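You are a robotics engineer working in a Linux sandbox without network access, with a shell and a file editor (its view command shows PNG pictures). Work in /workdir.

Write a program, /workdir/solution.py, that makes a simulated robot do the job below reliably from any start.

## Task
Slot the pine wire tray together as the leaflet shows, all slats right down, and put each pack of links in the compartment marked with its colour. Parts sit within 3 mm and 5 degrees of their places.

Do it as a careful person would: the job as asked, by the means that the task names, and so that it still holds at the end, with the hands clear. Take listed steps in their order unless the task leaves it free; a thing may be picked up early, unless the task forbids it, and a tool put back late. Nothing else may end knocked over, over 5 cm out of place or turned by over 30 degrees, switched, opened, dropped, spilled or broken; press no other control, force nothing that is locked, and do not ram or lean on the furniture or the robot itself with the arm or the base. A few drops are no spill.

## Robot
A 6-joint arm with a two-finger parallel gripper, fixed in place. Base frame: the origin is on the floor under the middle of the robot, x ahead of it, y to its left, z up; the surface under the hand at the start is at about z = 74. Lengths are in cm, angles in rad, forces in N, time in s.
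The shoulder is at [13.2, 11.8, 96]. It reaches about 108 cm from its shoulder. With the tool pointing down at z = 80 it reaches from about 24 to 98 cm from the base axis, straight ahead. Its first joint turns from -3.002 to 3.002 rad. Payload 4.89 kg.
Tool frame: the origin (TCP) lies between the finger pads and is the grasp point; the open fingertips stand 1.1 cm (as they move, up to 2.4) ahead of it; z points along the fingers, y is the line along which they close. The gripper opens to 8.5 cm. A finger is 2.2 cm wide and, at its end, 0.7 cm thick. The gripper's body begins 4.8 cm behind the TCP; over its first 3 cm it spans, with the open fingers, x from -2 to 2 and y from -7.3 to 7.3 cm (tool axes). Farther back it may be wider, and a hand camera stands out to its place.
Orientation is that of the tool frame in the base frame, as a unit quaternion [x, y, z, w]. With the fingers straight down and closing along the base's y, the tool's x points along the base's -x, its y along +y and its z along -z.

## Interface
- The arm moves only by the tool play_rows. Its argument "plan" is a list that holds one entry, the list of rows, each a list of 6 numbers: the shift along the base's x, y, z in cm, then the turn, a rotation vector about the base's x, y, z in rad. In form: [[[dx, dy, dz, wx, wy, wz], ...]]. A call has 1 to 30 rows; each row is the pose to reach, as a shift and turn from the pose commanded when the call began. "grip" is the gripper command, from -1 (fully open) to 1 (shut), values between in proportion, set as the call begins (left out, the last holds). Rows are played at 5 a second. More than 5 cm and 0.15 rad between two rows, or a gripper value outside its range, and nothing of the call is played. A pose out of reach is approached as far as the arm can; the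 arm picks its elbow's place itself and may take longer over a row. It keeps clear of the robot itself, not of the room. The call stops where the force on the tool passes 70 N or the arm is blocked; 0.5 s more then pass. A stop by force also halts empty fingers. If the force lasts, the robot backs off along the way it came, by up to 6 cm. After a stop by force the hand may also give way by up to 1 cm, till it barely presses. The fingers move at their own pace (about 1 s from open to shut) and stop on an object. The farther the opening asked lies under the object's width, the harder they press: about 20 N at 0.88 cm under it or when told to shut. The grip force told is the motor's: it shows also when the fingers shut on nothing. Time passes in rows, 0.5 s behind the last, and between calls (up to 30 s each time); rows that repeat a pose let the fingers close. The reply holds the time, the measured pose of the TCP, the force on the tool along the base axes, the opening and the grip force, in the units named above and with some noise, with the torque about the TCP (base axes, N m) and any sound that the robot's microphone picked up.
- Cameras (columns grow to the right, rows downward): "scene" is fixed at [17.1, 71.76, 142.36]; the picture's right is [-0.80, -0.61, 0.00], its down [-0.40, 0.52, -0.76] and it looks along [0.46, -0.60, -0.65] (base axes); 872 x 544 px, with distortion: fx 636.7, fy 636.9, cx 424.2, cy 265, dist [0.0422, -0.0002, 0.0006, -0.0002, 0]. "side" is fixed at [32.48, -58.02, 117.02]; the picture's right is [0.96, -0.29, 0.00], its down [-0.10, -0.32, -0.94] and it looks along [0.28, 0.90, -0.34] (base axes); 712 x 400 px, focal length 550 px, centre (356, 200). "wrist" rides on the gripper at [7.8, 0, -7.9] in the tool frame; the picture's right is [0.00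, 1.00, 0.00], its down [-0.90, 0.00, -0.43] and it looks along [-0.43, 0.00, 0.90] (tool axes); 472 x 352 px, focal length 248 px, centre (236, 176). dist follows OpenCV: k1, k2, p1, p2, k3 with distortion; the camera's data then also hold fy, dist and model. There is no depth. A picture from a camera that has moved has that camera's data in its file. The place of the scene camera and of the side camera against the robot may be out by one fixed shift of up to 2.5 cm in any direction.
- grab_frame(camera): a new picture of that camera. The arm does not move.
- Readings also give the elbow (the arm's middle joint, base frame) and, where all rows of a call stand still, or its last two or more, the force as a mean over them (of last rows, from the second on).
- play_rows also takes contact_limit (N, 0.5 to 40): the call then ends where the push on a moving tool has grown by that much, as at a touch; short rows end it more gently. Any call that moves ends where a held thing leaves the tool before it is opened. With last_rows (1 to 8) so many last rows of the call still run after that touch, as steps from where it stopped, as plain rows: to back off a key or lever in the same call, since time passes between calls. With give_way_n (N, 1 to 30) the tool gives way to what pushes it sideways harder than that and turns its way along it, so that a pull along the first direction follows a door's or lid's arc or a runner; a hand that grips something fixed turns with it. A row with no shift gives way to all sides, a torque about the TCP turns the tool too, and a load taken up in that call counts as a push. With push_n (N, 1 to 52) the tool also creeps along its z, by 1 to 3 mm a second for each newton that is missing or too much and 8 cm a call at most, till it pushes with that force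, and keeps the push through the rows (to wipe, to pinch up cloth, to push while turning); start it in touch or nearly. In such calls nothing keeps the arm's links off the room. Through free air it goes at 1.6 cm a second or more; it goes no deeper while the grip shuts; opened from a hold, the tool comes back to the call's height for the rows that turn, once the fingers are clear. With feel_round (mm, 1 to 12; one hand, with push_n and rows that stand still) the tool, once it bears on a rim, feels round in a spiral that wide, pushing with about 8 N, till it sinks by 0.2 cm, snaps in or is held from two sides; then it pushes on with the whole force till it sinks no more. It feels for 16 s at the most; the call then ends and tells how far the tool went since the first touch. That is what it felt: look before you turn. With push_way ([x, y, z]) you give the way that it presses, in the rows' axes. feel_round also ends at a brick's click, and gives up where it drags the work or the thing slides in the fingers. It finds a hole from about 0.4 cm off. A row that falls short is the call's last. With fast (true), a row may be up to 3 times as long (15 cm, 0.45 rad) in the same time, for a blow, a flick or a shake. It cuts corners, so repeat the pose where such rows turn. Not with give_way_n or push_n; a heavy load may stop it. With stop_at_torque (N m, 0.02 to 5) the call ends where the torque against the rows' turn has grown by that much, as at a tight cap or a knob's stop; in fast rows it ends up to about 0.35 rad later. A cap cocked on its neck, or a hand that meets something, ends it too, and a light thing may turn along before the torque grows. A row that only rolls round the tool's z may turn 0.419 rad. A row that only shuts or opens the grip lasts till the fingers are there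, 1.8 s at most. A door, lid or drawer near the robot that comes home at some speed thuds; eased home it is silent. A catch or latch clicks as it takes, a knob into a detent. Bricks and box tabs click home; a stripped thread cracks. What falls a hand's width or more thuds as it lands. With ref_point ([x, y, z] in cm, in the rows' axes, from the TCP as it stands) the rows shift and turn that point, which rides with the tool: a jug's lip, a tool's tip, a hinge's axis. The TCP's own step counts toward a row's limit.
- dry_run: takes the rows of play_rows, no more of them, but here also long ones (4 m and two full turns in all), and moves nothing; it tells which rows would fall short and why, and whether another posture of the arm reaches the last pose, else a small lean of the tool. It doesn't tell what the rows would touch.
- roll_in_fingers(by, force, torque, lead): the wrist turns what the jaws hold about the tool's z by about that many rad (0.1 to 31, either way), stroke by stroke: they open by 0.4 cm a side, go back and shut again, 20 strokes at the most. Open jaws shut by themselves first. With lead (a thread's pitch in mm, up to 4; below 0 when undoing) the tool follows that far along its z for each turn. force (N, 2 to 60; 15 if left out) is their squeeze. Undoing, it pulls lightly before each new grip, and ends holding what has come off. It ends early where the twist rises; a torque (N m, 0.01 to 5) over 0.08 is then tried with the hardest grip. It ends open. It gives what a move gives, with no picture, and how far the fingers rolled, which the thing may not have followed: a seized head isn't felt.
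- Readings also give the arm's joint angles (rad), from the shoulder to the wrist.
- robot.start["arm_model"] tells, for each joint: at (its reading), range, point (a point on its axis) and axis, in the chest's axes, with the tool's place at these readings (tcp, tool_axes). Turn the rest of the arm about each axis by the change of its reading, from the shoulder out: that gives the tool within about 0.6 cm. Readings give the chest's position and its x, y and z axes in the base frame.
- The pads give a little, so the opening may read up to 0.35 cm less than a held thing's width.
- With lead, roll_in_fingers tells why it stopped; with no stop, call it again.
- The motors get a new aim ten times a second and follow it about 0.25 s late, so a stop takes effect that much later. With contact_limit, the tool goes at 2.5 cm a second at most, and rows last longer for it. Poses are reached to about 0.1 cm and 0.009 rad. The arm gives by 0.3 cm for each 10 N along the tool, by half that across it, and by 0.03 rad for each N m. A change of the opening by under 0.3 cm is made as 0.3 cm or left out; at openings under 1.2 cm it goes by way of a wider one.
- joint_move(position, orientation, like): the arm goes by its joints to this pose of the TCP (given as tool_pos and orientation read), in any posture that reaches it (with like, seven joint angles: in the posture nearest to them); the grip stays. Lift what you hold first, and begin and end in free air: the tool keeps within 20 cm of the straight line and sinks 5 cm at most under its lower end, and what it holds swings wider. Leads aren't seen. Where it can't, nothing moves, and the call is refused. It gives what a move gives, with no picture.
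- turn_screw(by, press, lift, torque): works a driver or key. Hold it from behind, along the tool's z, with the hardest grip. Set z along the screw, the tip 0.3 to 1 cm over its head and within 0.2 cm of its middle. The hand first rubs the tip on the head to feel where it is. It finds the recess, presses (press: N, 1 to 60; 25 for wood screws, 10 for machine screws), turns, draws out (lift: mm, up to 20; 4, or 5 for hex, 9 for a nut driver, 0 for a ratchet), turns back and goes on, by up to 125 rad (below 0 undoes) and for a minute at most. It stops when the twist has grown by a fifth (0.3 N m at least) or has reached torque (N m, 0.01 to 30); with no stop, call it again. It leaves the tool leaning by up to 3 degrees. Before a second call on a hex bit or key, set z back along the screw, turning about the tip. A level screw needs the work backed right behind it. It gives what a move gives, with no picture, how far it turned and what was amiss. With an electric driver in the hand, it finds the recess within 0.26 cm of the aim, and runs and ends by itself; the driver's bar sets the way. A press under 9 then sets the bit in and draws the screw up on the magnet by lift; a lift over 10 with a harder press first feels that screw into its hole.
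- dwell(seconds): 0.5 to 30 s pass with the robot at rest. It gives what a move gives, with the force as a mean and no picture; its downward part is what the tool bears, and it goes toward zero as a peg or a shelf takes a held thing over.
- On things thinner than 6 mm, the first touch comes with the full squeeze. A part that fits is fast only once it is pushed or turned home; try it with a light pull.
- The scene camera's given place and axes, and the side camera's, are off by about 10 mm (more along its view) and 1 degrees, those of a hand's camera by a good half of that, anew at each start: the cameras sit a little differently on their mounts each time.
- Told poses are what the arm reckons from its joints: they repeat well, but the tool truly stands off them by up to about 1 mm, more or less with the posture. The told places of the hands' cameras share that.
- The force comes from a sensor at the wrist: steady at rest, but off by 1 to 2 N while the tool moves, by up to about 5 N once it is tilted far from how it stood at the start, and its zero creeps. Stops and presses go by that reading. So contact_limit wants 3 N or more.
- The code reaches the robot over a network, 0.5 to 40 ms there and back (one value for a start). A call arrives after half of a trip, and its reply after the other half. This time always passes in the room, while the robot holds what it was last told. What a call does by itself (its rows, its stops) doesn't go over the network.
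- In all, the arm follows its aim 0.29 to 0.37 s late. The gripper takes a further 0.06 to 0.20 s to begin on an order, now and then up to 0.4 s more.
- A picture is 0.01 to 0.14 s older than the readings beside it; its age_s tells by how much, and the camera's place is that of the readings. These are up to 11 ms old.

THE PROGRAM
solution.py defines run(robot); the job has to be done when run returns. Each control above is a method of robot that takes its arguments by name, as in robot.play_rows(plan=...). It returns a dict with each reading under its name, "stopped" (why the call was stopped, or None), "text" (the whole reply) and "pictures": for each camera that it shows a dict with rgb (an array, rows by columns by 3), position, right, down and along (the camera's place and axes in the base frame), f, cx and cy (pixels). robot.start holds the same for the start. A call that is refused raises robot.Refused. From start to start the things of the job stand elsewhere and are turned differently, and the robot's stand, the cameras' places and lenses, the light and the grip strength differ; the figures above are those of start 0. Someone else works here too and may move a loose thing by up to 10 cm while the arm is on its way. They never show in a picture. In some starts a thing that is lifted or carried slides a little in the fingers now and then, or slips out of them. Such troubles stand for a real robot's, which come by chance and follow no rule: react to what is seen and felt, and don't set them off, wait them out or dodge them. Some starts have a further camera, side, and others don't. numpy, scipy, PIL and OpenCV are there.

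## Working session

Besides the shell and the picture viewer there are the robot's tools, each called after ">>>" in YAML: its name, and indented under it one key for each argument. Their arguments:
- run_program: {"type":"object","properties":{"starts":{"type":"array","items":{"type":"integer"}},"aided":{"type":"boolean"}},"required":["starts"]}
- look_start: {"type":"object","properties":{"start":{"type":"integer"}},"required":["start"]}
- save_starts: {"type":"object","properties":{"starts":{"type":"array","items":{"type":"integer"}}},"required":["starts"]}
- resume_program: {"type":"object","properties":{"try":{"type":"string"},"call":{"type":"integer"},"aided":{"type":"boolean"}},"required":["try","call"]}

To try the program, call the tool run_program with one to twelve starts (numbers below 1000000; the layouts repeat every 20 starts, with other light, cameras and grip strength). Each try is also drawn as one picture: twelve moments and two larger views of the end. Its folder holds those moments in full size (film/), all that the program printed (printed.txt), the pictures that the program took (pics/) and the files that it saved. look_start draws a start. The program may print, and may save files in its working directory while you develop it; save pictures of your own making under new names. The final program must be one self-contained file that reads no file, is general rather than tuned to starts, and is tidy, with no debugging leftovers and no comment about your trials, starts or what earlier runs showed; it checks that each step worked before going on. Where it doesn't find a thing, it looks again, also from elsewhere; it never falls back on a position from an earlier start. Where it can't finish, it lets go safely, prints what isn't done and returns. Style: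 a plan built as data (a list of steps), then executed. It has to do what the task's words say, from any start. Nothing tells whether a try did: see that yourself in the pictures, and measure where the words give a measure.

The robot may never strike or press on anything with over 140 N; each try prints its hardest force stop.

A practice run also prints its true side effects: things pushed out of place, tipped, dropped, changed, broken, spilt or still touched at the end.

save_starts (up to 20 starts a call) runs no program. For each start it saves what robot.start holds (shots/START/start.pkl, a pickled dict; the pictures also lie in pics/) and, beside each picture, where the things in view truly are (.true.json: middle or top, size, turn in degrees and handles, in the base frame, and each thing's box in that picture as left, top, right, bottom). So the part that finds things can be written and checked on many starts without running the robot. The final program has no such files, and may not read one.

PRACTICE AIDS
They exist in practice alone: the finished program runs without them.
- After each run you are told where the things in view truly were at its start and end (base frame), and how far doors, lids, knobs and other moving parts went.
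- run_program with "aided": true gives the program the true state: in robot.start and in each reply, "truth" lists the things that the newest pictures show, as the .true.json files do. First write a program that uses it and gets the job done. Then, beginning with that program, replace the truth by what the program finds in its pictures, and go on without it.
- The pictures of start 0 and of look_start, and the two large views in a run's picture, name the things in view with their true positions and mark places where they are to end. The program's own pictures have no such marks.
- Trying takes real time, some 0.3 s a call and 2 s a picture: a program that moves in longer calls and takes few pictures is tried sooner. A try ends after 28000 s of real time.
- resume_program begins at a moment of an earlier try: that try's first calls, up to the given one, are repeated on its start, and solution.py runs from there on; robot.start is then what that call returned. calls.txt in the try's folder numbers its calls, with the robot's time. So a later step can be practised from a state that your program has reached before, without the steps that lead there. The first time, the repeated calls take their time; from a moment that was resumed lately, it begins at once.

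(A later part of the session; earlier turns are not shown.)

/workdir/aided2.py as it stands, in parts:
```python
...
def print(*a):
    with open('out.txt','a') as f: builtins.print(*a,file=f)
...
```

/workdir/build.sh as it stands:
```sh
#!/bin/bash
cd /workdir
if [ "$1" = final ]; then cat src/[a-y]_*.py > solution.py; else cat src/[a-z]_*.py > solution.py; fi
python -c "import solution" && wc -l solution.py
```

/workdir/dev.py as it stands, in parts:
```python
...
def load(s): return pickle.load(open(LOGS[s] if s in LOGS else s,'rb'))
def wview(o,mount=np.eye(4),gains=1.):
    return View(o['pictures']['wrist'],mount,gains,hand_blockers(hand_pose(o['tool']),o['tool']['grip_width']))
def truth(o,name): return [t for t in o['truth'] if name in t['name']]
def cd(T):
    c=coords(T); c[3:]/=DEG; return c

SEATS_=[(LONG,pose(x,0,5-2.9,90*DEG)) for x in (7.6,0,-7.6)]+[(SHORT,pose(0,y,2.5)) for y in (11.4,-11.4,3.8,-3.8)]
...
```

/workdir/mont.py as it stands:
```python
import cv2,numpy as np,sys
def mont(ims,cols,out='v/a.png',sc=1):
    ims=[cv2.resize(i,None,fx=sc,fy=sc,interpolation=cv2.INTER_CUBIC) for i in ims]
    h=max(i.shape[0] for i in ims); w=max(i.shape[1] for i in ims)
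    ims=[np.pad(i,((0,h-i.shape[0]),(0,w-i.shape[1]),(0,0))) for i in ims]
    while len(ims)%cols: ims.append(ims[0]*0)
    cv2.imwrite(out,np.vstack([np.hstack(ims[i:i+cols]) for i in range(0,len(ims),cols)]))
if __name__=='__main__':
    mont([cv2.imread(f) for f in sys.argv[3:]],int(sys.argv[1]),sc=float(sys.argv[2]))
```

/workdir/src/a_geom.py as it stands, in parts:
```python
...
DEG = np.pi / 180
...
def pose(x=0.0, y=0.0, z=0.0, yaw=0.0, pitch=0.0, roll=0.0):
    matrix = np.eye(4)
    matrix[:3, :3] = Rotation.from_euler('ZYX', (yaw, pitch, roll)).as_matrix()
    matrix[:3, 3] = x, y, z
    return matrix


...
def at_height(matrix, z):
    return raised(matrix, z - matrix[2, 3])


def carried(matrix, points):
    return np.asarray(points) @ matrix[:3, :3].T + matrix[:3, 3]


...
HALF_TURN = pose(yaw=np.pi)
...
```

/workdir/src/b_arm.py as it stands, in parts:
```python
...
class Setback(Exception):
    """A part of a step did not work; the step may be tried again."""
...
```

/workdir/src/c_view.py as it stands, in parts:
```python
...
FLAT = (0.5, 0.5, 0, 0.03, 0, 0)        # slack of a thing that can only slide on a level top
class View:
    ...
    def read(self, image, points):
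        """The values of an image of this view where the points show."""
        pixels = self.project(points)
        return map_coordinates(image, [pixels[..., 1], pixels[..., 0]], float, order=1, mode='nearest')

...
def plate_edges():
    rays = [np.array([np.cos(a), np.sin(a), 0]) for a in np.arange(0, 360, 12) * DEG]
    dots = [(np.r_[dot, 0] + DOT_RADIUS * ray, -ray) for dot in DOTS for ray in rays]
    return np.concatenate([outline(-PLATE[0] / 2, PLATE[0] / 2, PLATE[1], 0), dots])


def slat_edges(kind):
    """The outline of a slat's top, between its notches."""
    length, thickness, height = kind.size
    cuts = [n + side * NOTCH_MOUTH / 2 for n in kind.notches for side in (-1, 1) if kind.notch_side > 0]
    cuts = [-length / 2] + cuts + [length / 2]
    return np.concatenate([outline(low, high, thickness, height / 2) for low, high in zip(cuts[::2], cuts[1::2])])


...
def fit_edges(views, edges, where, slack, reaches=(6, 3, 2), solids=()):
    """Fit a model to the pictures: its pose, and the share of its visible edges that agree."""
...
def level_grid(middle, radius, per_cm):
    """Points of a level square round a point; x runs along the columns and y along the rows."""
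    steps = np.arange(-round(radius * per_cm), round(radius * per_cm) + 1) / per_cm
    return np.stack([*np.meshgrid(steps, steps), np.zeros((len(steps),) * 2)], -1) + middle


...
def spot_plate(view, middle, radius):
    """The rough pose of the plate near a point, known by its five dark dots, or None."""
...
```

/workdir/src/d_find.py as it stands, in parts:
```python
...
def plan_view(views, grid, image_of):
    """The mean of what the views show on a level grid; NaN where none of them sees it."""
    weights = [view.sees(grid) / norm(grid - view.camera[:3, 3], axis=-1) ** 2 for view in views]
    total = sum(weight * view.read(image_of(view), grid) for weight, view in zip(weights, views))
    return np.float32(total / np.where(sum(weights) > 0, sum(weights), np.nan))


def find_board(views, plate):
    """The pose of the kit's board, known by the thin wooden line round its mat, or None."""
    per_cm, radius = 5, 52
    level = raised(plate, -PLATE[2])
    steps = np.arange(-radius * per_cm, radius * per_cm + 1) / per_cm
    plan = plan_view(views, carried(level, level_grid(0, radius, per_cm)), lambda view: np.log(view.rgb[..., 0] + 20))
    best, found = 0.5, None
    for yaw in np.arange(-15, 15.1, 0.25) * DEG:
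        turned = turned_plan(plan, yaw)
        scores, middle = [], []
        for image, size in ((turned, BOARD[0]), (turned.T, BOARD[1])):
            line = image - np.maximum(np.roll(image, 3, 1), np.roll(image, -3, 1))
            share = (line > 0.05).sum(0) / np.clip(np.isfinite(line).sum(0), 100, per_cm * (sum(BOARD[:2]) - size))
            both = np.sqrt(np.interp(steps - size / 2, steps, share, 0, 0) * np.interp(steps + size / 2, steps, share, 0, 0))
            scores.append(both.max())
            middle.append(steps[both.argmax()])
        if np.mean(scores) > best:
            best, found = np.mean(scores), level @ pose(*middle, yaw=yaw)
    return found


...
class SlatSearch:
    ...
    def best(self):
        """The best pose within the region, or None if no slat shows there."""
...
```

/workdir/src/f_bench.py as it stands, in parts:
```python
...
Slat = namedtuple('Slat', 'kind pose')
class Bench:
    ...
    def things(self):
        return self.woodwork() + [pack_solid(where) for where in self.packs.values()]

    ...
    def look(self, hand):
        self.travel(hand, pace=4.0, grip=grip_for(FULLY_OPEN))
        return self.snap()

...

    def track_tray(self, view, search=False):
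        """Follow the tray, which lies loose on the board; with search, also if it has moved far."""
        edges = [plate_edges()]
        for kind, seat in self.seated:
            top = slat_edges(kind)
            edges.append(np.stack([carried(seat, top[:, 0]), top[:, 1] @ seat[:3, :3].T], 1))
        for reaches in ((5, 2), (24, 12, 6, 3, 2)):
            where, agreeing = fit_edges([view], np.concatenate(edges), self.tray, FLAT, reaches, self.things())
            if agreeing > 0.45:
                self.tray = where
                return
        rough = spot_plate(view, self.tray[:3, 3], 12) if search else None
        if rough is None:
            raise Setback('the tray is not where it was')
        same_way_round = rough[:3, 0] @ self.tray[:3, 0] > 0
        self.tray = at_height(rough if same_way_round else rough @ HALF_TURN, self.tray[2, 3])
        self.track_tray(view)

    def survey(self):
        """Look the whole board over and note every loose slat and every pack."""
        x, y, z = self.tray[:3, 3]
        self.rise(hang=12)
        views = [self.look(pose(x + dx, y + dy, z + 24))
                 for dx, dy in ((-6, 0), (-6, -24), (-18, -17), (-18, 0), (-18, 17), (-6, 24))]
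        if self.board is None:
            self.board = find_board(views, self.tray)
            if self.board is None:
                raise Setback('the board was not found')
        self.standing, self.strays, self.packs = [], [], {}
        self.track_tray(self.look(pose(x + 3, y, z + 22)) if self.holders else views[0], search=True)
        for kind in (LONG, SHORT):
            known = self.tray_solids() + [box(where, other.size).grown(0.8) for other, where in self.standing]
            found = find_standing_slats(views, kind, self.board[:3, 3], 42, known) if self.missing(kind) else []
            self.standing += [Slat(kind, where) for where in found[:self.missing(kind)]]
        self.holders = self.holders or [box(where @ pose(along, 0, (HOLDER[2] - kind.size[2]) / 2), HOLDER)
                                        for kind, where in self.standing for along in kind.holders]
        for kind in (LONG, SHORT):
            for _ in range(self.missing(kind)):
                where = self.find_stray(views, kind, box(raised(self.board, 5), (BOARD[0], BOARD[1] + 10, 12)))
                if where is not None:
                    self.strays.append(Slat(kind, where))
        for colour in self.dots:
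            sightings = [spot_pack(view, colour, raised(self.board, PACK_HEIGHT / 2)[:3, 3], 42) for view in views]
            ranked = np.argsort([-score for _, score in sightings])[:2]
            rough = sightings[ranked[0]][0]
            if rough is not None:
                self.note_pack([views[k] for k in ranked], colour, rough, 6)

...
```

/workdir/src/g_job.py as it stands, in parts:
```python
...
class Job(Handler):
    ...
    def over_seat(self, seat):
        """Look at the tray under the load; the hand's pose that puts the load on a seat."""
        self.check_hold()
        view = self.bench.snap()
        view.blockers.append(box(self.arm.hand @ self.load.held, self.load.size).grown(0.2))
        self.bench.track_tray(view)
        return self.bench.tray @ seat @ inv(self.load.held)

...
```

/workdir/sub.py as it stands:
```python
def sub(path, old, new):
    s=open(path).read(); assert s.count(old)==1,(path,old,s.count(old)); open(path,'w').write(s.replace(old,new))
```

View /workdir/runs/013_start10/film.png

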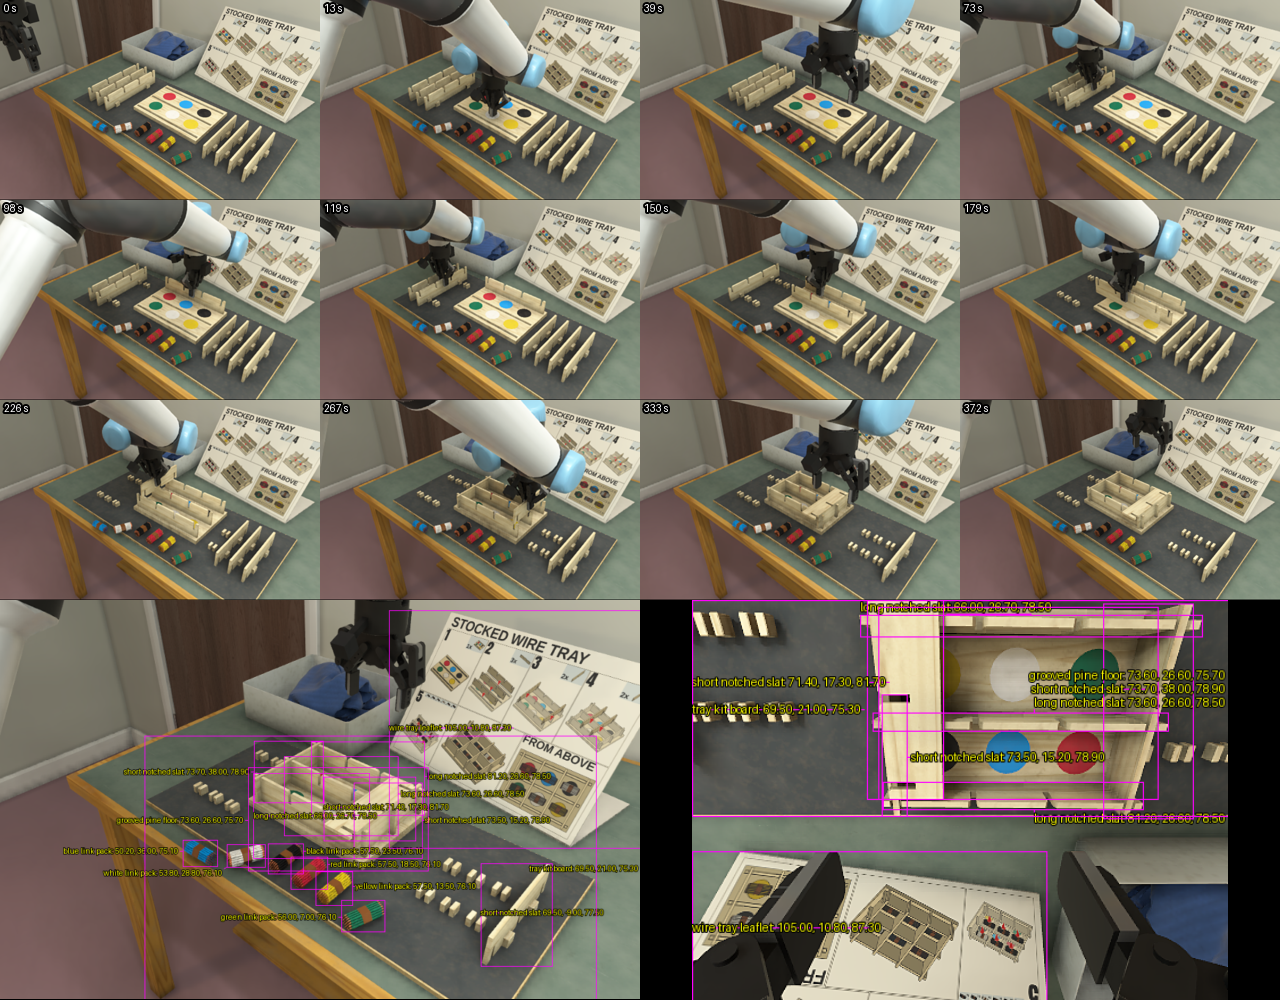

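```bash
cd /workdir && grep -v "pic \|fit_edges\|>> over_seat" runs/013_start17/out.txt | awk '/held thing left/{f=1} f{print} />> slot_slat short/{if(f)exit}' | grep -v "'grip': -1.0" | cut -c1-165 | head -120
```

```text
      #69 t=131.2 <67.07 15.02 84.59|90.2 -0.3 -0.2> F[0.4, -1.0, 2.5] M[0.04, 0.09, 0.01] w0.0 {'cont': 6} STOP : the held thing left the too
!! gauge_slat a move was cut short (stopped in row 3: the held thing left the tool; the commanded pose is now the measured one)
!! slot_slat a move was cut short (stopped in row 3: the held thing left the tool; the commanded pose is now the measured one)
      #70 t=132.1 <67.09 15.02 87.26|90.2 -0.3 -0.2> F[0.2, -0.4, -0.5] M[0.05, 0.05, 0.01] w0.0 {} STOP : the held thing left the too
>> survey
      #71 t=133.7 <67.06 15.05 94.86|90.2 -0.2 -0.1> F[0.0, -0.6, -1.2] M[0.08, 0.03, -0.01] w0.0 {} 
>> find_stray (_ _ _ _ _ _) long slat (<64.60 15.94 79.97|0.2 0.0 0.0> _ _)
   = find_stray <66.93 15.16 80.01|-90.3 -1.7 10.6>
   standing ['<64.41 45.03 77.87|0.2 0.0 0.0>', '<64.63 -6.00 77.47|0.3 0.0 0.0>', '<64.61 -1.99 77.47|0.3 0.0 0.0>', '<64.59 -14.02 77.47|0.3 0.0 0.0>', '<64.60 -10
   strays ['(long slat <66.93 15.16 80.01|-90.3 -1.7 10.6>)'] 
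   packs {red:<52.45 13.39 76.10|-0.8 0.0 0.0> yellow:<52.51 8.43 76.10|-0.9 0.0 0.0> green:<52.53 3.39 76.10|-0.3 0.0 0.0> blue:<52.53 28.39 76.10|-1.6 0.0 0.0> bla
>> slot_slat long slat <0.00 0.00 2.10|90.0 0.0 0.0>
>> stand_up long slat <66.93 15.16 80.01|-90.3 -1.7 10.6>
>> locate_stray long slat <66.93 15.16 80.01|-90.3 -1.7 10.6>
>> find_stray (_ _ _ _ _) long slat (<66.93 15.16 80.01|-90.3 -1.7 10.6> _ _)
   = find_stray <67.08 14.77 79.33|90.5 -2.2 0.1>
   = locate_stray <67.08 14.77 79.33|90.5 -2.2 0.1>
>> choose_grasp <67.08 14.77 79.33|90.5 -2.2 0.1> (..)
   = choose_grasp (0.00 ((25.40 0.60 5.80) <0.00 0.00 -2.00|0.0 0.0 0.0> 0.60 3.00) <67.09 14.69 81.33|-89.5 2.2 -0.1> None)
>> approach (0.00 ((25.40 0.60 5.80) <0.00 0.00 -2.00|0.0 0.0 0.0> 0.60 3.00) <67.09 14.69 81.33|-89.5 2.2 -0.1> None)
      #96 t=196.8 <67.06 14.57 87.34|-89.7 2.2 -0.1> F[0.8, 0.0, -0.4] M[0.01, 0.13, 0.02] w3.0 {'grip': 0.29} 
      #97 t=198.0 <67.08 14.55 85.87|-89.7 2.2 -0.1> F[0.5, -0.4, -0.1] M[0.06, 0.07, 0.04] w3.0 {} 
>> pick (0.00 ((25.40 0.60 5.80) <0.00 0.00 -2.00|0.0 0.0 0.0> 0.60 3.00) <67.09 14.69 81.33|-89.5 2.2 -0.1> None)
      #98 t=200.3 <67.05 14.67 82.00|-89.7 2.2 -0.1> F[-0.3, -0.4, -0.2] M[0.08, -0.04, 0.03] w3.0 {'cont': 6} 
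      #99 t=202.1 <67.05 14.65 81.23|-89.7 2.2 -0.1> F[0.3, -0.2, -0.5] M[0.04, 0.06, 0.03] w3.0 {'cont': 4} 
>> close_on ((25.40 0.60 5.80) <0.00 0.00 -1.90|0.0 0.0 0.0> 0.60 3.00)
      #100 t=204.5 <67.05 14.65 81.24|-89.7 2.2 -0.1> F[0.0, -0.2, -0.1] M[-0.03, 0.03, 0.02] w0.6 {'grip': 1.0} 
      #101 t=206.1 <67.04 14.67 84.22|-89.7 2.2 -0.1> F[0.3, -0.3, -1.5] M[0.03, 0.04, 0.01] w0.6 {} 
>> set_down
>> free_place
   = free_place <66.55 31.95 77.87|0.2 0.0 0.0>
>> carry_over <66.55 31.95 77.87|0.2 0.0 0.0>
      #102 t=208.4 <67.02 14.67 88.15|-89.7 2.2 -0.2> F[0.4, -0.3, -1.2] M[0.05, 0.06, 0.01] w0.6 {} 
      #103 t=213.6 <66.65 27.34 88.13|-23.7 0.6 -0.1> F[0.2, -0.6, -1.4] M[0.07, 0.03, 0.01] w0.6 {} 
      #104 t=216.1 <66.50 31.92 88.14|0.5 0.2 -0.1> F[0.7, -0.7, -1.0] M[0.1, 0.11, 0.01] w0.6 {} 
   = carry_over <66.55 31.95 79.77|0.2 0.0 0.0>
      #105 t=219.3 <66.54 31.95 82.26|0.5 0.2 -0.1> F[-0.2, -0.7, -0.8] M[0.07, -0.02, 0.02] w0.6 {'cont': 6} 
      #106 t=222.4 <66.54 31.95 79.92|0.5 0.2 -0.1> F[0.1, -0.7, -1.0] M[0.12, 0.04, 0.01] w0.6 {'cont': 6} STOP 3: the force on the tool chan
>> release 3.00
      #107 t=224.4 <66.56 31.96 79.91|0.5 0.2 -0.1> F[0.0, -0.4, -0.5] M[0.07, 0.03, 0.01] w3.0 {'grip': 0.29} 
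      #108 t=226.0 <66.54 31.98 84.41|0.5 0.2 -0.1> F[0.3, -0.8, -1.9] M[0.12, 0.05, 0.01] w3.0 {} 
   = set_down <66.55 31.95 77.87|0.2 0.0 0.0>
>> survey
      #109 t=228.0 <66.53 31.96 94.86|0.5 0.1 -0.1> F[-0.2, -0.7, -1.0] M[0.11, -0.02, 0.01] w3.0 {} 
   standing ['<64.42 45.00 77.87|0.3 0.0 0.0>', '<66.18 31.89 77.87|0.7 0.0 0.0>', '<64.59 -14.03 77.47|0.3 0.0 0.0>', '<64.62 -6.02 77.47|0.3 0.0 0.0>', '<64.56 -10
   strays [] 
   packs {red:<52.47 13.38 76.10|-1.0 0.0 0.0> yellow:<52.52 8.41 76.10|-0.6 0.0 0.0> green:<52.54 3.38 76.10|-0.5 0.0 0.0> blue:<52.52 28.37 76.10|-1.3 0.0 0.0> bla
>> locate_slat long slat
   = locate_slat <66.12 31.90 77.87|0.8 0.0 0.0>
>> choose_grasp <66.12 31.90 77.87|0.8 0.0 0.0> (..) <0.00 0.00 2.10|90.0 0.0 0.0>
   = choose_grasp (0.00 ((25.40 0.60 5.80) <0.00 0.00 -2.00|0.0 0.0 0.0> 0.60 1.80) <66.12 31.90 79.87|0.8 0.0 0.0> <0.00 0.00 2.10|90.0 0.0 0.0>)
>> approach (0.00 ((25.40 0.60 5.80) <0.00 0.00 -2.00|0.0 0.0 0.0> 0.60 1.80) <66.12 31.90 79.87|0.8 0.0 0.0> <0.00 0.00 2.10|90.0 0.0 0.0>)
      #126 t=258.4 <66.04 31.91 87.37|0.7 0.2 -0.2> F[0.0, -0.6, -0.4] M[0.09, 0.03, 0.0] w1.76 {'grip': 0.58} 
      #127 t=259.8 <66.06 31.89 84.38|0.7 0.2 -0.2> F[0.3, -0.3, -0.3] M[0.05, 0.06, 0.02] w1.76 {} 
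>> pick (0.00 ((25.40 0.60 5.80) <0.00 0.00 -2.00|0.0 0.0 0.0> 0.60 1.80) <66.12 31.90 79.87|0.8 0.0 0.0> <0.00 0.00 2.10|90.0 0.0 0.0>)
      #128 t=262.1 <66.09 31.92 80.59|0.7 0.2 -0.2> F[0.3, -0.6, -0.7] M[0.09, 0.06, 0.03] w1.76 {'cont': 6} 
      #129 t=263.7 <66.09 31.92 79.87|0.7 0.2 -0.2> F[0.6, -0.3, -0.7] M[0.04, 0.11, 0.03] w1.76 {'cont': 4} 
>> close_on ((25.40 0.60 5.80) <0.00 0.00 -2.00|0.0 0.0 0.0> 0.60 1.80)
      #130 t=265.7 <66.10 31.92 79.87|0.7 0.2 -0.2> F[0.2, -0.3, -0.2] M[0.04, 0.0, 0.02] w0.6 {'grip': 1.0} 
      #131 t=267.3 <66.11 31.93 82.82|0.7 0.2 -0.2> F[0.2, -0.4, -1.5] M[0.07, 0.07, -0.01] w0.6 {} 
>> carry_over <67.03 14.90 78.47|90.5 0.0 0.0>
      #132 t=268.7 <66.10 31.92 87.72|0.7 0.2 -0.2> F[0.4, -0.7, -1.7] M[0.12, 0.07, 0.0] w0.6 {} 
      #133 t=273.7 <66.79 18.97 87.76|68.7 -0.2 0.0> F[0.3, 0.1, -1.2] M[-0.01, 0.08, 0.03] w0.36 {} 
      #134 t=274.2 <66.81 18.54 87.77|71.2 -0.1 -0.1> F[0.3, -0.5, -0.7] M[0.06, 0.09, 0.01] w0.0 {} STOP : the held thing left the too
!! carry_over a move was cut short (stopped in row 1: the held thing left the tool; the commanded pose is now the measured one)
!! slot_slat a move was cut short (stopped in row 1: the held thing left the tool; the commanded pose is now the measured one)
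>> survey
      #135 t=275.8 <66.82 18.54 94.89|71.2 -0.1 -0.1> F[0.5, -0.3, -1.3] M[0.04, 0.1, -0.01] w0.0 {} 
>> find_stray (_ _ _ _ _ _) long slat (<64.60 15.94 79.97|0.2 0.0 0.0> _ _)
   = find_stray <66.72 19.12 79.72|69.6 0.2 -2.3>
   standing ['<64.41 45.02 77.87|0.3 0.0 0.0>', '<64.64 -6.04 77.47|0.3 0.0 0.0>', '<64.58 -14.04 77.47|0.3 0.0 0.0>', '<64.49 -2.03 77.47|0.3 0.0 0.0>', '<64.54 -10
   strays ['(long slat <66.72 19.12 79.72|69.6 0.2 -2.3>)'] 
   packs {red:<52.46 13.35 76.10|-1.0 0.0 0.0> yellow:<52.52 8.40 76.10|-0.7 0.0 0.0> green:<52.53 3.37 76.10|-0.4 0.0 0.0> blue:<52.53 28.38 76.10|-1.4 0.0 0.0> bla
>> slot_slat long slat <0.00 0.00 2.10|90.0 0.0 0.0>
>> stand_up long slat <66.72 19.12 79.72|69.6 0.2 -2.3>
>> locate_stray long slat <66.72 19.12 79.72|69.6 0.2 -2.3>
>> find_stray (_ _ _ _ _) long slat (<66.72 19.12 79.72|69.6 0.2 -2.3> _ _)
   = find_stray <66.81 19.10 79.67|69.4 0.2 -0.2>
   = locate_stray <66.81 19.10 79.67|69.4 0.2 -0.2>
>> choose_grasp <66.81 19.10 79.67|69.4 0.2 -0.2> (..)
   = choose_grasp (0.00 ((25.40 0.60 5.80) <0.00 0.00 -2.00|0.0 0.0 0.0> 0.60 3.00) <66.80 19.10 81.67|69.4 0.2 -0.2> None)
>> approach (0.00 ((25.40 0.60 5.80) <0.00 0.00 -2.00|0.0 0.0 0.0> 0.60 3.00) <66.80 19.10 81.67|69.4 0.2 -0.2> None)
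      #160 t=339.9 <66.79 19.09 87.34|69.5 0.3 -0.1> F[-0.4, -0.2, -0.8] M[0.04, -0.02, 0.01] w3.0 {'grip': 0.29} 
      #161 t=341.1 <66.82 19.11 86.19|69.5 0.3 -0.1> F[0.2, -1.2, -0.6] M[0.19, 0.05, 0.0] w3.0 {} 
>> pick (0.00 ((25.40 0.60 5.80) <0.00 0.00 -2.00|0.0 0.0 0.0> 0.60 3.00) <66.80 19.10 81.67|69.4 0.2 -0.2> None)
      #162 t=343.4 <66.82 19.10 82.37|69.5 0.3 -0.1> F[0.3, -1.0, -0.8] M[0.16, 0.07, 0.02] w3.0 {'cont': 6} 
      #163 t=345.2 <66.80 19.09 81.60|69.5 0.3 -0.1> F[0.3, -0.8, -0.5] M[0.11, 0.08, 0.02] w3.0 {'cont': 4} 
>> close_on ((25.40 0.60 5.80) <0.00 0.00 -1.93|0.0 0.0 0.0> 0.60 3.00)
      #164 t=347.4 <66.80 19.09 81.60|69.5 0.3 -0.1> F[0.2, -1.0, -0.4] M[0.14, 0.05, 0.03] w0.6 {'grip': 1.0} 
      #165 t=349.0 <66.80 19.10 84.61|69.5 0.3 -0.1> F[0.0, -0.3, -1.9] M[0.06, 0.02, 0.0] w0.6 {} 
>> set_down
>> free_place
   = free_place <66.55 31.95 77.87|0.2 0.0 0.0>
>> carry_over <66.55 31.95 77.87|0.2 0.0 0.0>
      #166 t=351.5 <66.80 19.11 87.76|69.5 0.3 -0.1> F[0.2, -0.3, -2.0] M[0.06, 0.04, 0.0] w0.6 {} 
      #167 t=356.5 <66.57 31.42 87.77|3.1 -0.0 0.1> F[0.1, -1.0, -1.9] M[0.14, 0.03, 0.01] w0.6 {} 
      #168 t=357.7 <66.53 31.97 87.72|0.2 -0.0 0.1> F[-0.1, -0.9, -1.5] M[0.15, 0.01, 0.01] w0.6 {} 
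   = carry_over <66.55 31.95 79.80|0.2 0.0 0.0>
      #169 t=360.6 <66.56 31.99 82.26|0.2 -0.0 0.1> F[-0.1, -0.7, -1.1] M[0.11, -0.01, 0.02] w0.6 {'cont': 6} 
      #170 t=363.0 <66.61 32.00 80.85|0.2 -0.2 0.1> F[-0.5, -0.7, 0.1] M[0.1, -0.08, 0.01] w0.6 {'cont': 6} STOP : the force on the tool chang
>> release 3.00
      #171 t=365.0 <66.51 31.99 80.82|0.2 -0.2 0.1> F[0.0, -0.5, -1.1] M[0.07, 0.02, 0.0] w3.0 {'grip': 0.29} 
      #172 t=366.6 <66.55 32.01 85.31|0.2 -0.2 0.1> F[0.2, -0.1, -1.6] M[0.03, 0.06, 0.0] w3.0 {} 
   = set_down <66.55 31.95 77.87|0.2 0.0 0.0>
>> survey
      #173 t=368.4 <66.54 31.90 94.79|0.2 -0.2 0.1> F[0.0, -0.6, -1.7] M[0.1, 0.02, 0.01] w3.0 {} 
   standing ['<64.41 45.02 77.87|0.2 0.0 0.0>', '<66.49 31.97 77.87|0.6 0.0 0.0>', '<64.57 -14.03 77.47|0.3 0.0 0.0>', '<64.64 -6.01 77.47|0.4 0.0 0.0>', '<64.55 -10
   strays [] 
   packs {red:<52.47 13.37 76.10|-1.1 0.0 0.0> yellow:<52.53 8.43 76.10|-0.8 0.0 0.0> green:<52.54 3.39 76.10|-0.4 0.0 0.0> blue:<52.53 28.39 76.10|-0.7 0.0 0.0> bla
>> locate_slat long slat
   = locate_slat <66.39 31.96 77.87|0.6 0.0 0.0>
>> choose_grasp <66.39 31.96 77.87|0.6 0.0 0.0> (..) <0.00 0.00 2.10|90.0 0.0 0.0>
   = choose_grasp (0.00 ((25.40 0.60 5.80) <0.00 0.00 -2.00|0.0 0.0 0.0> 0.60 1.80) <66.39 31.96 79.87|0.6 0.0 0.0> <0.00 0.00 2.10|90.0 0.0 0.0>)
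>> approach (0.00 ((25.40 0.60 5.80) <0.00 0.00 -2.00|0.0 0.0 0.0> 0.60 1.80) <66.39 31.96 79.87|0.6 0.0 0.0> <0.00 0.00 2.10|90.0 0.0 0.0>)
      #190 t=399.4 <66.38 31.97 87.37|0.7 -0.1 0.2> F[0.5, -0.3, -0.9] M[0.06, 0.11, 0.04] w1.76 {'grip': 0.58} 
      #191 t=400.8 <66.36 31.98 84.35|0.7 -0.1 0.2> F[0.1, -0.2, -0.8] M[0.04, 0.02, 0.02] w1.76 {} 
>> pick (0.00 ((25.40 0.60 5.80) <0.00 0.00 -2.00|0.0 0.0 0.0> 0.60 1.80) <66.39 31.96 79.87|0.6 0.0 0.0> <0.00 0.00 2.10|90.0 0.0 0.0>)
      #192 t=403.1 <66.42 32.01 80.55|0.7 -0.1 0.2> F[0.1, -0.6, -0.7] M[0.09, 0.02, 0.02] w1.76 {'cont': 6} 
      #193 t=404.7 <66.39 32.00 79.87|0.7 -0.1 0.2> F[0.5, -0.2, -0.6] M[0.05, 0.11, 0.03] w1.76 {'cont': 4} 
>> close_on ((25.40 0.60 5.80) <0.00 0.00 -2.00|0.0 0.0 0.0> 0.60 1.80)
```

```bash
cd /workdir && grep -B22 "did not go into" runs/013_start17/out.txt | grep -v ">> over_seat" | cut -c1-175; echo; echo ======; awk '/>> stock_pack yellow/{f=1} f{print; n++} n>75{exit}' runs/013_start3/out.txt | grep -v "'grip': -1.0\|fit_edges\|>> choose\|>> approach\|>> pick\|pic 4[2-8] " | cut -c1-175
```

```text
      #267 t=535.4 <62.75 -5.90 81.97|0.2 15.2 -0.1> F[0.4, -0.4, -1.6] M[0.05, 0.14, -0.01] w0.6 {} 
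>> carry_over <67.21 3.58 78.87|0.6 0.0 0.0>
      #268 t=536.8 <62.82 -5.96 86.83|0.2 15.3 -0.1> F[0.6, -0.2, -1.3] M[0.04, 0.14, 0.0] w0.6 {} 
      #269 t=539.6 <65.28 3.56 86.88|0.1 15.2 -0.5> F[0.6, -3.7, -0.9] M[-0.11, 0.14, -0.06] w0.6 {} 
   = carry_over <65.28 3.56 80.37|0.6 15.0 -0.0>
>> gauge_slat short slat <0.00 -11.40 2.50|0.0 0.0 0.0>
      #270 pic 67 wrist TRUTH short notched slat [66.6, 3.5, 83.6] yaw -90.0 tilt 8 inhand [ 2.13 -0.04 -2.82]
   = fit_edges (<67.97 16.50 76.37|0.4 0.0 0.0> 0.74)
   = over_seat <65.14 4.07 80.37|0.4 15.0 0.0>
      #271 t=540.6 <65.20 3.99 86.90|-0.0 15.2 -0.4> F[1.2, -3.7, -0.7] M[-0.1, 0.16, -0.08] w0.6 {'cont': 6} 
      #272 t=542.3 <65.28 4.03 85.84|-0.0 15.1 -0.4> F[0.7, -3.3, -0.7] M[-0.08, 0.12, -0.03] w0.6 {'cont': 6} STOP : the force on the tool chang
      #273 t=543.3 <65.14 4.08 86.38|-0.0 15.1 -0.2> F[1.0, -0.9, -1.8] M[-0.06, 0.2, 0.01] w0.6 {} 
      #274 pic 68 wrist TRUTH short notched slat [66.6, 4.1, 83.1] yaw -90.0 tilt 9 inhand [ 2.26  0.03 -2.79]
   = fit_edges (<67.85 16.88 76.37|0.1 0.0 0.0> 0.46)
   = over_seat <65.96 5.48 80.84|0.1 15.0 0.0>
      #275 t=544.7 <66.00 5.51 86.33|-0.0 15.2 -0.4> F[0.3, -3.3, -1.1] M[-0.08, 0.22, 0.01] w0.6 {} 
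      #276 t=547.3 <66.04 5.46 84.24|0.1 14.5 0.1> F[0.1, -1.7, 0.4] M[-0.07, -0.03, 0.04] w0.6 {'cont': 8} STOP 0: the force on the tool chan
      #277 t=552.1 <66.06 5.49 84.24|0.1 14.6 -0.2> F[1.3, -2.1, 8.6] M[-0.08, 0.03, 0.04] w0.6 {'push': 8} 
      #278 t=556.9 <66.08 5.51 84.15|-0.0 15.4 -0.2> F[3.0, -2.1, 7.1] M[-0.06, 0.45, -0.02] w0.6 {'push': 8} 
      #279 t=561.7 <66.04 5.56 83.61|0.2 15.6 0.3> F[1.9, -0.8, 6.6] M[0.05, 0.64, -0.01] w0.6 {'push': 8} 
!! slot_slat the short slat did not go into its slot

======
>> stock_pack yellow
>> take_pack yellow <-3.80 -7.60 1.12|90.0 0.0 0.0>
>> locate_pack yellow
      #225 pic 39 wrist TRUTH green link pack [57.5, 8.5, 76.1] yaw 0.0 tilt 0 inhand [ -5.87   0.   -11.98]
      #227 pic 40 wrist TRUTH long notched slat [65.6, 21.0, 78.5] yaw 90.0 tilt 0 inhand [ 2.15  2.55 -9.53]
   = fit_pack yellow (<57.44 13.47 76.00|-0.2 0.0 0.0> 0.92)
   = fit_pack yellow (<57.43 13.46 76.10|-0.2 0.0 0.0> 0.91)
   = fit_pack red (<57.43 18.48 76.03|-0.2 0.0 0.0> 0.95)
   = fit_pack red (<57.42 18.46 76.10|-0.2 0.0 0.0> 0.94)
   = fit_pack green (<57.45 8.42 75.97|-0.3 0.0 0.0> 0.93)
   = fit_pack green (<57.44 8.45 76.10|-0.4 0.0 0.0> 0.92)
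   = fit_pack black (<57.42 23.54 75.87|-0.1 0.0 0.0> 0.96)
   = fit_pack black (<57.41 23.45 76.10|-0.0 0.0 0.0> 0.94)
   = locate_pack yellow <57.43 13.46 76.10|-0.2 0.0 0.0>
   = choose_grasp (0.00 ((5.80 2.60 2.25) <0.00 0.00 -2.05|0.0 0.0 0.0> 2.60 3.60) <57.43 13.46 78.15|-0.2 0.0 0.0> <-3.80 -7.60 1.12|-90.0 0.0 0.0>)
      #228 t=410.4 <57.46 13.48 87.37|-0.1 0.2 0.1> F[0.1, 0.8, 0.0] M[-0.1, 0.02, 0.01] w3.63 {'grip': 0.15} 
      #229 t=412.0 <57.46 13.51 82.63|-0.1 0.2 0.1> F[-0.4, 0.0, 0.0] M[0.02, -0.05, 0.02] w3.63 {} 
      #230 pic 41 wrist TRUTH yellow link pack [57.5, 13.5, 76.1] yaw 0.0 tilt 0 inhand [ 0.07 -0.02 -6.53]
   = fit_pack yellow (<57.37 13.48 76.10|0.2 0.0 0.0> 0.87)
      #231 t=414.3 <57.46 13.48 79.52|-0.1 0.2 -0.0> F[-0.6, 1.3, 1.2] M[-0.17, 0.01, 0.0] w3.67 {'cont': 6} STOP : the force on the tool chang
!! pick a move was cut short (stopped in row 5: the force on the tool changed by as much as was asked; the commanded pose now lies on the row's line, as far along as the tool 
!! take_pack a move was cut short (stopped in row 5: the force on the tool changed by as much as was asked; the commanded pose now lies on the row's line, as far along as the 
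!! stock_pack a move was cut short (stopped in row 5: the force on the tool changed by as much as was asked; the commanded pose now lies on the row's line, as far along as the
      #232 t=415.9 <57.46 13.47 87.38|-0.1 0.2 0.1> F[0.1, 0.1, -0.7] M[-0.01, 0.03, 0.0] w3.67 {} 
>> survey
      #233 t=417.6 <57.48 13.51 94.86|-0.1 0.2 0.1> F[0.2, 0.8, -0.3] M[-0.09, 0.03, -0.02] w3.67 {} 
   standing [] 
   strays [] 
   packs {red:<57.39 18.47 76.10|-0.9 0.0 0.0> yellow:<60.01 11.90 76.10|-1.3 0.0 0.0> green:<57.41 8.43 76.10|-0.5 0.0 0.0> blue:<51.11 33.85 75.54|-24.8 0.0 0.0> black:<57.4
>> stock_pack yellow
>> take_pack yellow <-3.80 -7.60 1.12|90.0 0.0 0.0>
>> locate_pack yellow
      #249 pic 49 wrist TRUTH short notched slat [73.3, 9.6, 78.9] yaw -90.0 tilt 0 inhand [ 7.35  2.92 -9.19]
      #251 pic 50 wrist TRUTH long notched slat [65.6, 21.0, 78.5] yaw 90.0 tilt 0 inhand [-0.59  4.14 -9.62]
   = fit_pack yellow (<60.04 11.90 76.09|-1.3 0.0 0.0> 0.91)
   = fit_pack yellow (<60.04 11.90 76.10|-1.4 0.0 0.0> 0.91)
   = fit_pack red (<57.41 18.42 76.13|-0.3 0.0 0.0> 0.97)
   = fit_pack red (<57.41 18.43 76.10|-0.3 0.0 0.0> 0.97)
   = fit_pack green (<57.41 8.45 76.11|-0.0 0.0 0.0> 0.95)
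   = fit_pack green (<57.41 8.44 76.10|0.0 0.0 0.0> 0.95)
   = locate_pack yellow <60.04 11.90 76.10|-1.4 0.0 0.0>
   = choose_grasp (0.70 ((5.80 2.60 2.25) <-0.77 0.00 -2.26|0.0 -15.0 0.0> 2.60 3.10) <61.37 11.87 78.08|-1.4 15.0 0.0> <-3.80 -7.60 1.12|-90.0 0.0 0.0>)
   = choose_grasp (0.35 ((5.80 2.60 2.25) <0.00 -0.00 -2.06|-90.0 0.0 0.0> 5.80 6.40) <60.04 11.90 78.16|88.6 0.0 0.0> None)
      #252 t=448.6 <60.09 11.90 87.39|88.5 0.1 -0.2> F[-0.6, 1.5, -0.7] M[-0.2, -0.07, -0.01] w6.45 {'grip': -0.51} 
      #253 t=450.2 <60.07 11.88 82.60|88.5 0.2 -0.0> F[-0.6, 0.5, -0.2] M[-0.06, -0.07, 0.0] w6.45 {} 
      #254 pic 51 wrist TRUTH yellow link pack [60.1, 12.0, 76.1] yaw -1.0 tilt 0 inhand [ 0.14 -0.03 -6.5 ]
   = fit_pack yellow (<60.05 11.94 76.10|-1.9 0.0 0.0> 0.89)
      #255 t=452.6 <60.07 11.90 78.99|88.5 0.1 -0.4> F[-1.0, 1.0, 4.7] M[-0.15, -0.31, 0.0] w6.49 {'cont': 6} 
      #256 t=453.8 <60.08 11.92 78.98|88.5 -0.0 -0.3> F[-0.9, 1.0, 1.6] M[-0.11, -0.19, 0.02] w6.45 {'cont': 4} STOP : the force on the tool chang
>> close_on ((5.80 2.60 2.25) <0.00 0.00 -2.88|-90.0 0.0 0.0> 5.80 6.40)
```

```bash
cd /workdir && python - <<'EOF'
from sub import sub
# --- tray search
sub('src/c_view.py','''def find_board(views, plate):''','''def seek_edges(views, edges, near):
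    """The rough pose, slid or turned some way from a given one, in which a model's edges show best."""
    per_cm, reach, extent = 4, 12, 17
    bins = np.arange(-extent * per_cm - 0.5, extent * per_cm + 1) / per_cm
    yaws = np.arange(-45, 46, 1) * DEG
    scores = np.zeros((len(yaws), *level_grid(0, reach, per_cm).shape[:2]))
    for z in np.unique(edges[:, 0, 2].round(2)):
        grid = carried(near, level_grid((0, 0, z), reach + extent, per_cm))
        slopes = np.gradient(plan_view(views, grid, lambda view: np.log(view.pale + 20)))[::-1]
        for yaw, score in zip(yaws, scores):
            points, outward = carried(pose(yaw=yaw), edges[abs(edges[:, 0, 2] - z) < 0.01]).swapaxes(0, 1)
            for slope, weights in zip(slopes, outward.T):
                kernel = np.histogram2d(points[:, 1], points[:, 0], bins, weights=weights)[0]
                score -= cv2.matchTemplate(np.nan_to_num(np.tanh(12 * slope)), np.float32(kernel), cv2.TM_CCORR)
    turn, row, column = np.unravel_index(scores.argmax(), scores.shape)
    return near @ pose(*level_grid(0, reach, per_cm)[row, column], yaws[turn])


def find_board(views, plate):''')
sub('src/f_bench.py','''    def track_tray(self, view, search=False):
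        """Follow the tray, which lies loose on the board; with search, also if it has moved far."""
        edges = [plate_edges()]
        for kind, seat in self.seated:
            top = slat_edges(kind)
            edges.append(np.stack([carried(seat, top[:, 0]), top[:, 1] @ seat[:3, :3].T], 1))
        for reaches in ((5, 2), (24, 12, 6, 3, 2)):
            where, agreeing = fit_edges([view], np.concatenate(edges), self.tray, FLAT, reaches, self.things())
            if agreeing > 0.45:
                self.tray = where
                return
        rough = spot_plate(view, self.tray[:3, 3], 12) if search else None
        if rough is None:
            raise Setback('the tray is not where it was')
        same_way_round = rough[:3, 0] @ self.tray[:3, 0] > 0
        self.tray = at_height(rough if same_way_round else rough @ HALF_TURN, self.tray[2, 3])
        self.track_tray(view)
''','''    def tray_edges(self):
        edges = [plate_edges()]
        for kind, seat in self.seated:
            top = slat_edges(kind)
            edges.append(np.stack([carried(seat, top[:, 0]), top[:, 1] @ seat[:3, :3].T], 1))
        return np.concatenate(edges)

    def track_tray(self, views, least=0.45):
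        """Follow the tray, which lies loose on the board."""
        fits = [fit_edges(views, self.tray_edges(), self.tray, FLAT, reaches, self.things())
                for reaches in ((5, 2), (24, 12, 6, 3, 2))]
        where, agreeing = max(fits, key=lambda fit: fit[1])
        if agreeing < least:
            raise Setback('the tray is not where it was')
        self.tray = where
''')
sub('src/f_bench.py','''        self.track_tray(self.look(pose(x + 3, y, z + 22)) if self.holders else views[0], search=True)
''','''        self.tray = seek_edges(views[:2], self.tray_edges(), self.tray)
        self.track_tray(views[:2], least=0.3)
''')
sub('src/f_bench.py','''                 for dx, dy in ((-6, 0), (-6, -24), (-18, -17), (-18, 0), (-18, 17), (-6, 24))]''',
'''                 for dx, dy in ((4, 4), (-3, -4), (-6, -24), (-18, -17), (-18, 0), (-18, 17), (-6, 24))]''')
sub('src/g_job.py','self.bench.track_tray(view)','self.bench.track_tray([view])')
sub('src/g_job.py','        bench.track_tray(view)','        bench.track_tray([view])')
EOF
./build.sh; cat dev.py t8.py mk_setup.py ll.py
```

```text
1342 solution.py
import glob,pickle,json,time,sys
for f in sorted(glob.glob('/workdir/src/[a-y]_*.py')): exec(compile(open(f).read(),f,'exec'))
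from mont import mont
np.set_printoptions(precision=2,suppress=True,linewidth=170)
LOGS={s:f'runs/006_start{s}/log.pkl' for s in (6,7,9,10,11,14,15,19)}
def load(s): return pickle.load(open(LOGS[s] if s in LOGS else s,'rb'))
def wview(o,mount=np.eye(4),gains=1.):
    return View(o['pictures']['wrist'],mount,gains,hand_blockers(hand_pose(o['tool']),o['tool']['grip_width']))
def truth(o,name): return [t for t in o['truth'] if name in t['name']]
def cd(T):
    c=coords(T); c[3:]/=DEG; return c

SEATS_=[(LONG,pose(x,0,5-2.9,90*DEG)) for x in (7.6,0,-7.6)]+[(SHORT,pose(0,y,2.5)) for y in (11.4,-11.4,3.8,-3.8)]
def gains_(v,P):
    pts=carried(P,[(x,y,-1.4) for x in (-11,-12,11,12) for y in np.arange(-14,14,.3)])
    c=np.median([v.read(v.rgb[...,k],pts) for k in range(3)],1)
    g=np.array([.96,1,1.04])/c
    return g/g[1]
def slat_solid(kind,T): return box(T,kind.size)
def draw_box(im,v,T,size,col):
    c=np.array(list(product(*[(-s/2,s/2) for s in size]))); p=v.project(carried(T,c))
    for i in range(8):
        for j in range(i):
            if (c[i]!=c[j]).sum()==1: cv2.line(im,tuple((p[i]*16).astype(int)),tuple((p[j]*16).astype(int)),col if c[i][2]+c[j][2]<=0 else (0,0,255),1,cv2.LINE_AA,4)
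from dev import *
import re
def setup(run):
    L=load(f'runs/{run}/log.pkl')
    txt=open(f'runs/{run}/out.txt').read()
    cv=[wview(o) for o in L if o['tag']=='calibrate_camera'][-5:]
    m=re.search(r'= calibrate \(<(.*?)> <(.*?)>',txt)
    c=np.array(m.group(2).replace('|',' ').split(),float); c[3:]*=DEG
    mount,plate=calibrate(cv,pose(*c))
    cv[-1].camera=cv[-1].told@mount
    return L,mount,plate,white_balance(cv[-1],plate)
if __name__=='__main__':
    ims=[]
    for run,ks in (('010_start2',(62,64)),('010_start3',()),('010_start8',())):
        L,mount,plate,g=setup(run)
        if not ks:
            txt=open(f'runs/{run}/out.txt').read()
            ks=[int(re.search(r'pic (\d+)',txt[txt.index('>> pack_in_place green'):]).group(1))]
        for k in ks:
            v=wview(L[k],mount,g)
            ims.append(v.rgb[...,::-1].astype(np.uint8))
            ims.append((np.dstack([0*v.pale,tint(v,'green'),tint(v,'band')])*255).astype(np.uint8))
    mont(ims,4,sc=1)
from t8 import *
import os
S=pickle.load(open('S.pkl','rb')) if os.path.exists('S.pkl') else {}
for d in sorted(glob.glob('runs/0*_start*')):
    run=d[5:]
    if run<'009' or run in S or not os.path.exists(d+'/log.pkl'): continue
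    try: S[run]=setup(run)[1:]
    except Exception as e: print(run,e)
pickle.dump(S,open('S.pkl','wb'))
import pickle,sys,cv2,numpy as np
from mont import mont
L=pickle.load(open(sys.argv[1],'rb'))
if len(sys.argv)==2:
    print([(i,o['tag'],list(o['pictures'])[0][:2]) for i,o in enumerate(L)])
else:
    ims=[]
    for i in map(int,sys.argv[4:]):
        im=list(L[i]['pictures'].values())[0]['rgb'][...,::-1].copy(); cv2.putText(im,f"{i} {L[i]['tag']}",(5,340),0,.5,(255,0,255),1); ims.append(im)
    mont(ims,int(sys.argv[2]),sc=float(sys.argv[3]))Traceback (most recent call last):
  File "<stdin>", line 3, in <module>
  File "/workdir/sub.py", line 2, in sub
    s=open(path).read(); assert s.count(old)==1,(path,old,s.count(old)); open(path,'w').write(s.replace(old,new))
                                ^^^^^^^^^^^^^^^
AssertionError: ('src/c_view.py', 'def find_board(views, plate):', 0)
```

```bash
cd /workdir && cat > sub.py <<'EOF'
import glob,re
def sub(old, new):
    hits=[p for p in glob.glob('/workdir/src/*.py') if old in open(p).read()]
    if len(hits)!=1 or open(hits[0]).read().count(old)!=1: print('!!! NO/MULTI MATCH',hits,old[:90]); return
    s=open(hits[0]).read(); open(hits[0],'w').write(s.replace(old,new))
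def redef(name,new):
    """replace a whole def"""
    for p in glob.glob('/workdir/src/[a-y]*.py'):
        s=open(p).read(); m=re.search(r'^( *)def '+name+r'\(.*?\n(?:(?:\1 +.*)?\n)*',s,re.M)
        if m:
            body=m.group(0); tail=body[len(body.rstrip('\n')):]
            open(p,'w').write(s[:m.start()]+(new.strip('\n')+tail if new else '')+s[m.end():]); return
    print('!!! NO DEF',name)
EOF
python - <<'EOF'
from sub import *
sub('''def find_board(views, plate):''','''def seek_edges(views, edges, near):
    """The rough pose, slid or turned some way from a given one, in which a model's edges show best."""
    per_cm, reach, extent = 4, 12, 17
    bins = np.arange(-extent * per_cm - 0.5, extent * per_cm + 1) / per_cm
    yaws = np.arange(-45, 46, 1) * DEG
    scores = np.zeros((len(yaws), *level_grid(0, reach, per_cm).shape[:2]))
    for z in np.unique(edges[:, 0, 2].round(2)):
        grid = carried(near, level_grid((0, 0, z), reach + extent, per_cm))
        slopes = np.gradient(plan_view(views, grid, lambda view: np.log(view.pale + 20)))[::-1]
        for yaw, score in zip(yaws, scores):
            points, outward = carried(pose(yaw=yaw), edges[abs(edges[:, 0, 2] - z) < 0.01]).swapaxes(0, 1)
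            for slope, weights in zip(slopes, outward.T):
                kernel = np.histogram2d(points[:, 1], points[:, 0], bins, weights=weights)[0]
                score -= cv2.matchTemplate(np.nan_to_num(np.tanh(12 * slope)), np.float32(kernel), cv2.TM_CCORR)
    turn, row, column = np.unravel_index(scores.argmax(), scores.shape)
    return near @ pose(*level_grid(0, reach, per_cm)[row, column], yaws[turn])


def find_board(views, plate):''')
redef('track_tray','''
    def tray_edges(self):
        edges = [plate_edges()]
        for kind, seat in self.seated:
            top = slat_edges(kind)
            edges.append(np.stack([carried(seat, top[:, 0]), top[:, 1] @ seat[:3, :3].T], 1))
        return np.concatenate(edges)

    def track_tray(self, views, least=0.45):
        """Follow the tray, which lies loose on the board."""
        fits = [fit_edges(views, self.tray_edges(), self.tray, FLAT, reaches, self.things())
                for reaches in ((5, 2), (24, 12, 6, 3, 2))]
        where, agreeing = max(fits, key=lambda fit: fit[1])
        if agreeing < least:
            raise Setback('the tray is not where it was')
        self.tray = where
''')
sub('''        self.track_tray(self.look(pose(x + 3, y, z + 22)) if self.holders else views[0], search=True)
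''','''        self.tray = seek_edges(views[:2], self.tray_edges(), self.tray)
        self.track_tray(views[:2], least=0.3)
''')
sub('''((-6, 0), (-6, -24), (-18, -17), (-18, 0), (-18, 17), (-6, 24))]''',
'''((4, 4), (-3, -4), (-6, -24), (-18, -17), (-18, 0), (-18, 17), (-6, 24))]''')
sub('self.bench.track_tray(view)','self.bench.track_tray([view])')
sub('        bench.track_tray(view)','        bench.track_tray([view])')
EOF
./build.sh; python mk_setup.py; cat > t13.py <<'EOF'
from dev import *
S=pickle.load(open('S.pkl','rb'))
class B(Bench):
    def __init__(s): pass
for run,ks,n in (('013_start10',(35,29),5),('012_start8',(37,31),5),('013_start3',(48,42),7),('013_start17',(27,21),1)):
    L=load(f'runs/{run}/log.pkl'); mount,plate,g=S[run]
    vs=[wview(L[k],mount,g) for k in ks]
    print(run,[L[k]['tag'] for k in ks],[ (t['centre'],t['yaw']) for k in ks[:1] for t in truth(L[k],'floor')])
    for off in (pose(),pose(-6,3,0,20*DEG),pose(5,-4,0,-25*DEG)):
        b=B(); b.seated=[Slat(*s) for s in SEATS_[:n]]; b.holders=[];b.standing=[];b.strays=[];b.packs={}
        t=time.time(); b.tray=seek_edges(vs,b.tray_edges(),plate@off); r=cd(b.tray)
        w,a=fit_edges(vs,b.tray_edges(),b.tray,FLAT,(5,2),b.things())
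        print('  ',r,cd(w),round(a,2),round(time.time()-t,1))
EOF
python t13.py
```

```text
1359 solution.py
013_start10 ['survey', 'survey'] [([73.6, 26.6, 75.7], -91.0)]
   [73.76 26.48 76.22 -0.1   0.    0.  ] [73.66 26.6  76.22 -0.55  0.    0.  ] 0.75 1.7
   [73.74 26.7  76.22 -0.1   0.    0.  ] [73.66 26.6  76.22 -0.55  0.    0.  ] 0.75 1.4
   [73.62 26.48 76.22 -0.1   0.    0.  ] [73.66 26.6  76.22 -0.55  0.    0.  ] 0.75 1.1
012_start8 ['survey', 'survey'] [([88.4, 25.7, 75.7], -91.0)]
   [88.22 25.54 76.38 -1.16  0.    0.  ] [88.34 25.65 76.38 -1.3   0.    0.  ] 0.92 1.1
   [88.31 25.5  76.38 -1.16  0.    0.  ] [88.34 25.65 76.38 -1.3   0.    0.  ] 0.92 1.2
   [88.29 25.6  76.38 -1.16  0.    0.  ] [88.34 25.65 76.38 -1.31  0.    0.  ] 0.92 1.2
013_start3 ['survey', 'survey'] [([73.2, 21.0, 75.7], -90.0)]
   [73.16 20.92 76.38  0.1   0.    0.  ] [73.16 20.93 76.38  0.32  0.    0.  ] 0.88 1.2
   [73.08 20.85 76.38  0.1   0.    0.  ] [73.16 20.93 76.38  0.32  0.    0.  ] 0.88 1.2
   [73.1  20.82 76.38  0.1   0.    0.  ] [73.16 20.93 76.38  0.32  0.    0.  ] 0.88 1.1
013_start17 ['locate_stray', 'survey'] [([68.0, 16.0, 75.7], -90.0)]
   [68.25 15.97 76.37  0.44  0.    0.  ] [68.04 15.93 76.37  0.45  0.    0.  ] 0.79 1.1
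   [68.18 15.89 76.37  0.44  0.    0.  ] [68.04 15.93 76.37  0.45  0.    0.  ] 0.79 1.1
   [67.97 15.97 76.37  0.44  0.    0.  ] [68.04 15.93 76.37  0.45  0.    0.  ] 0.79 1.1
```

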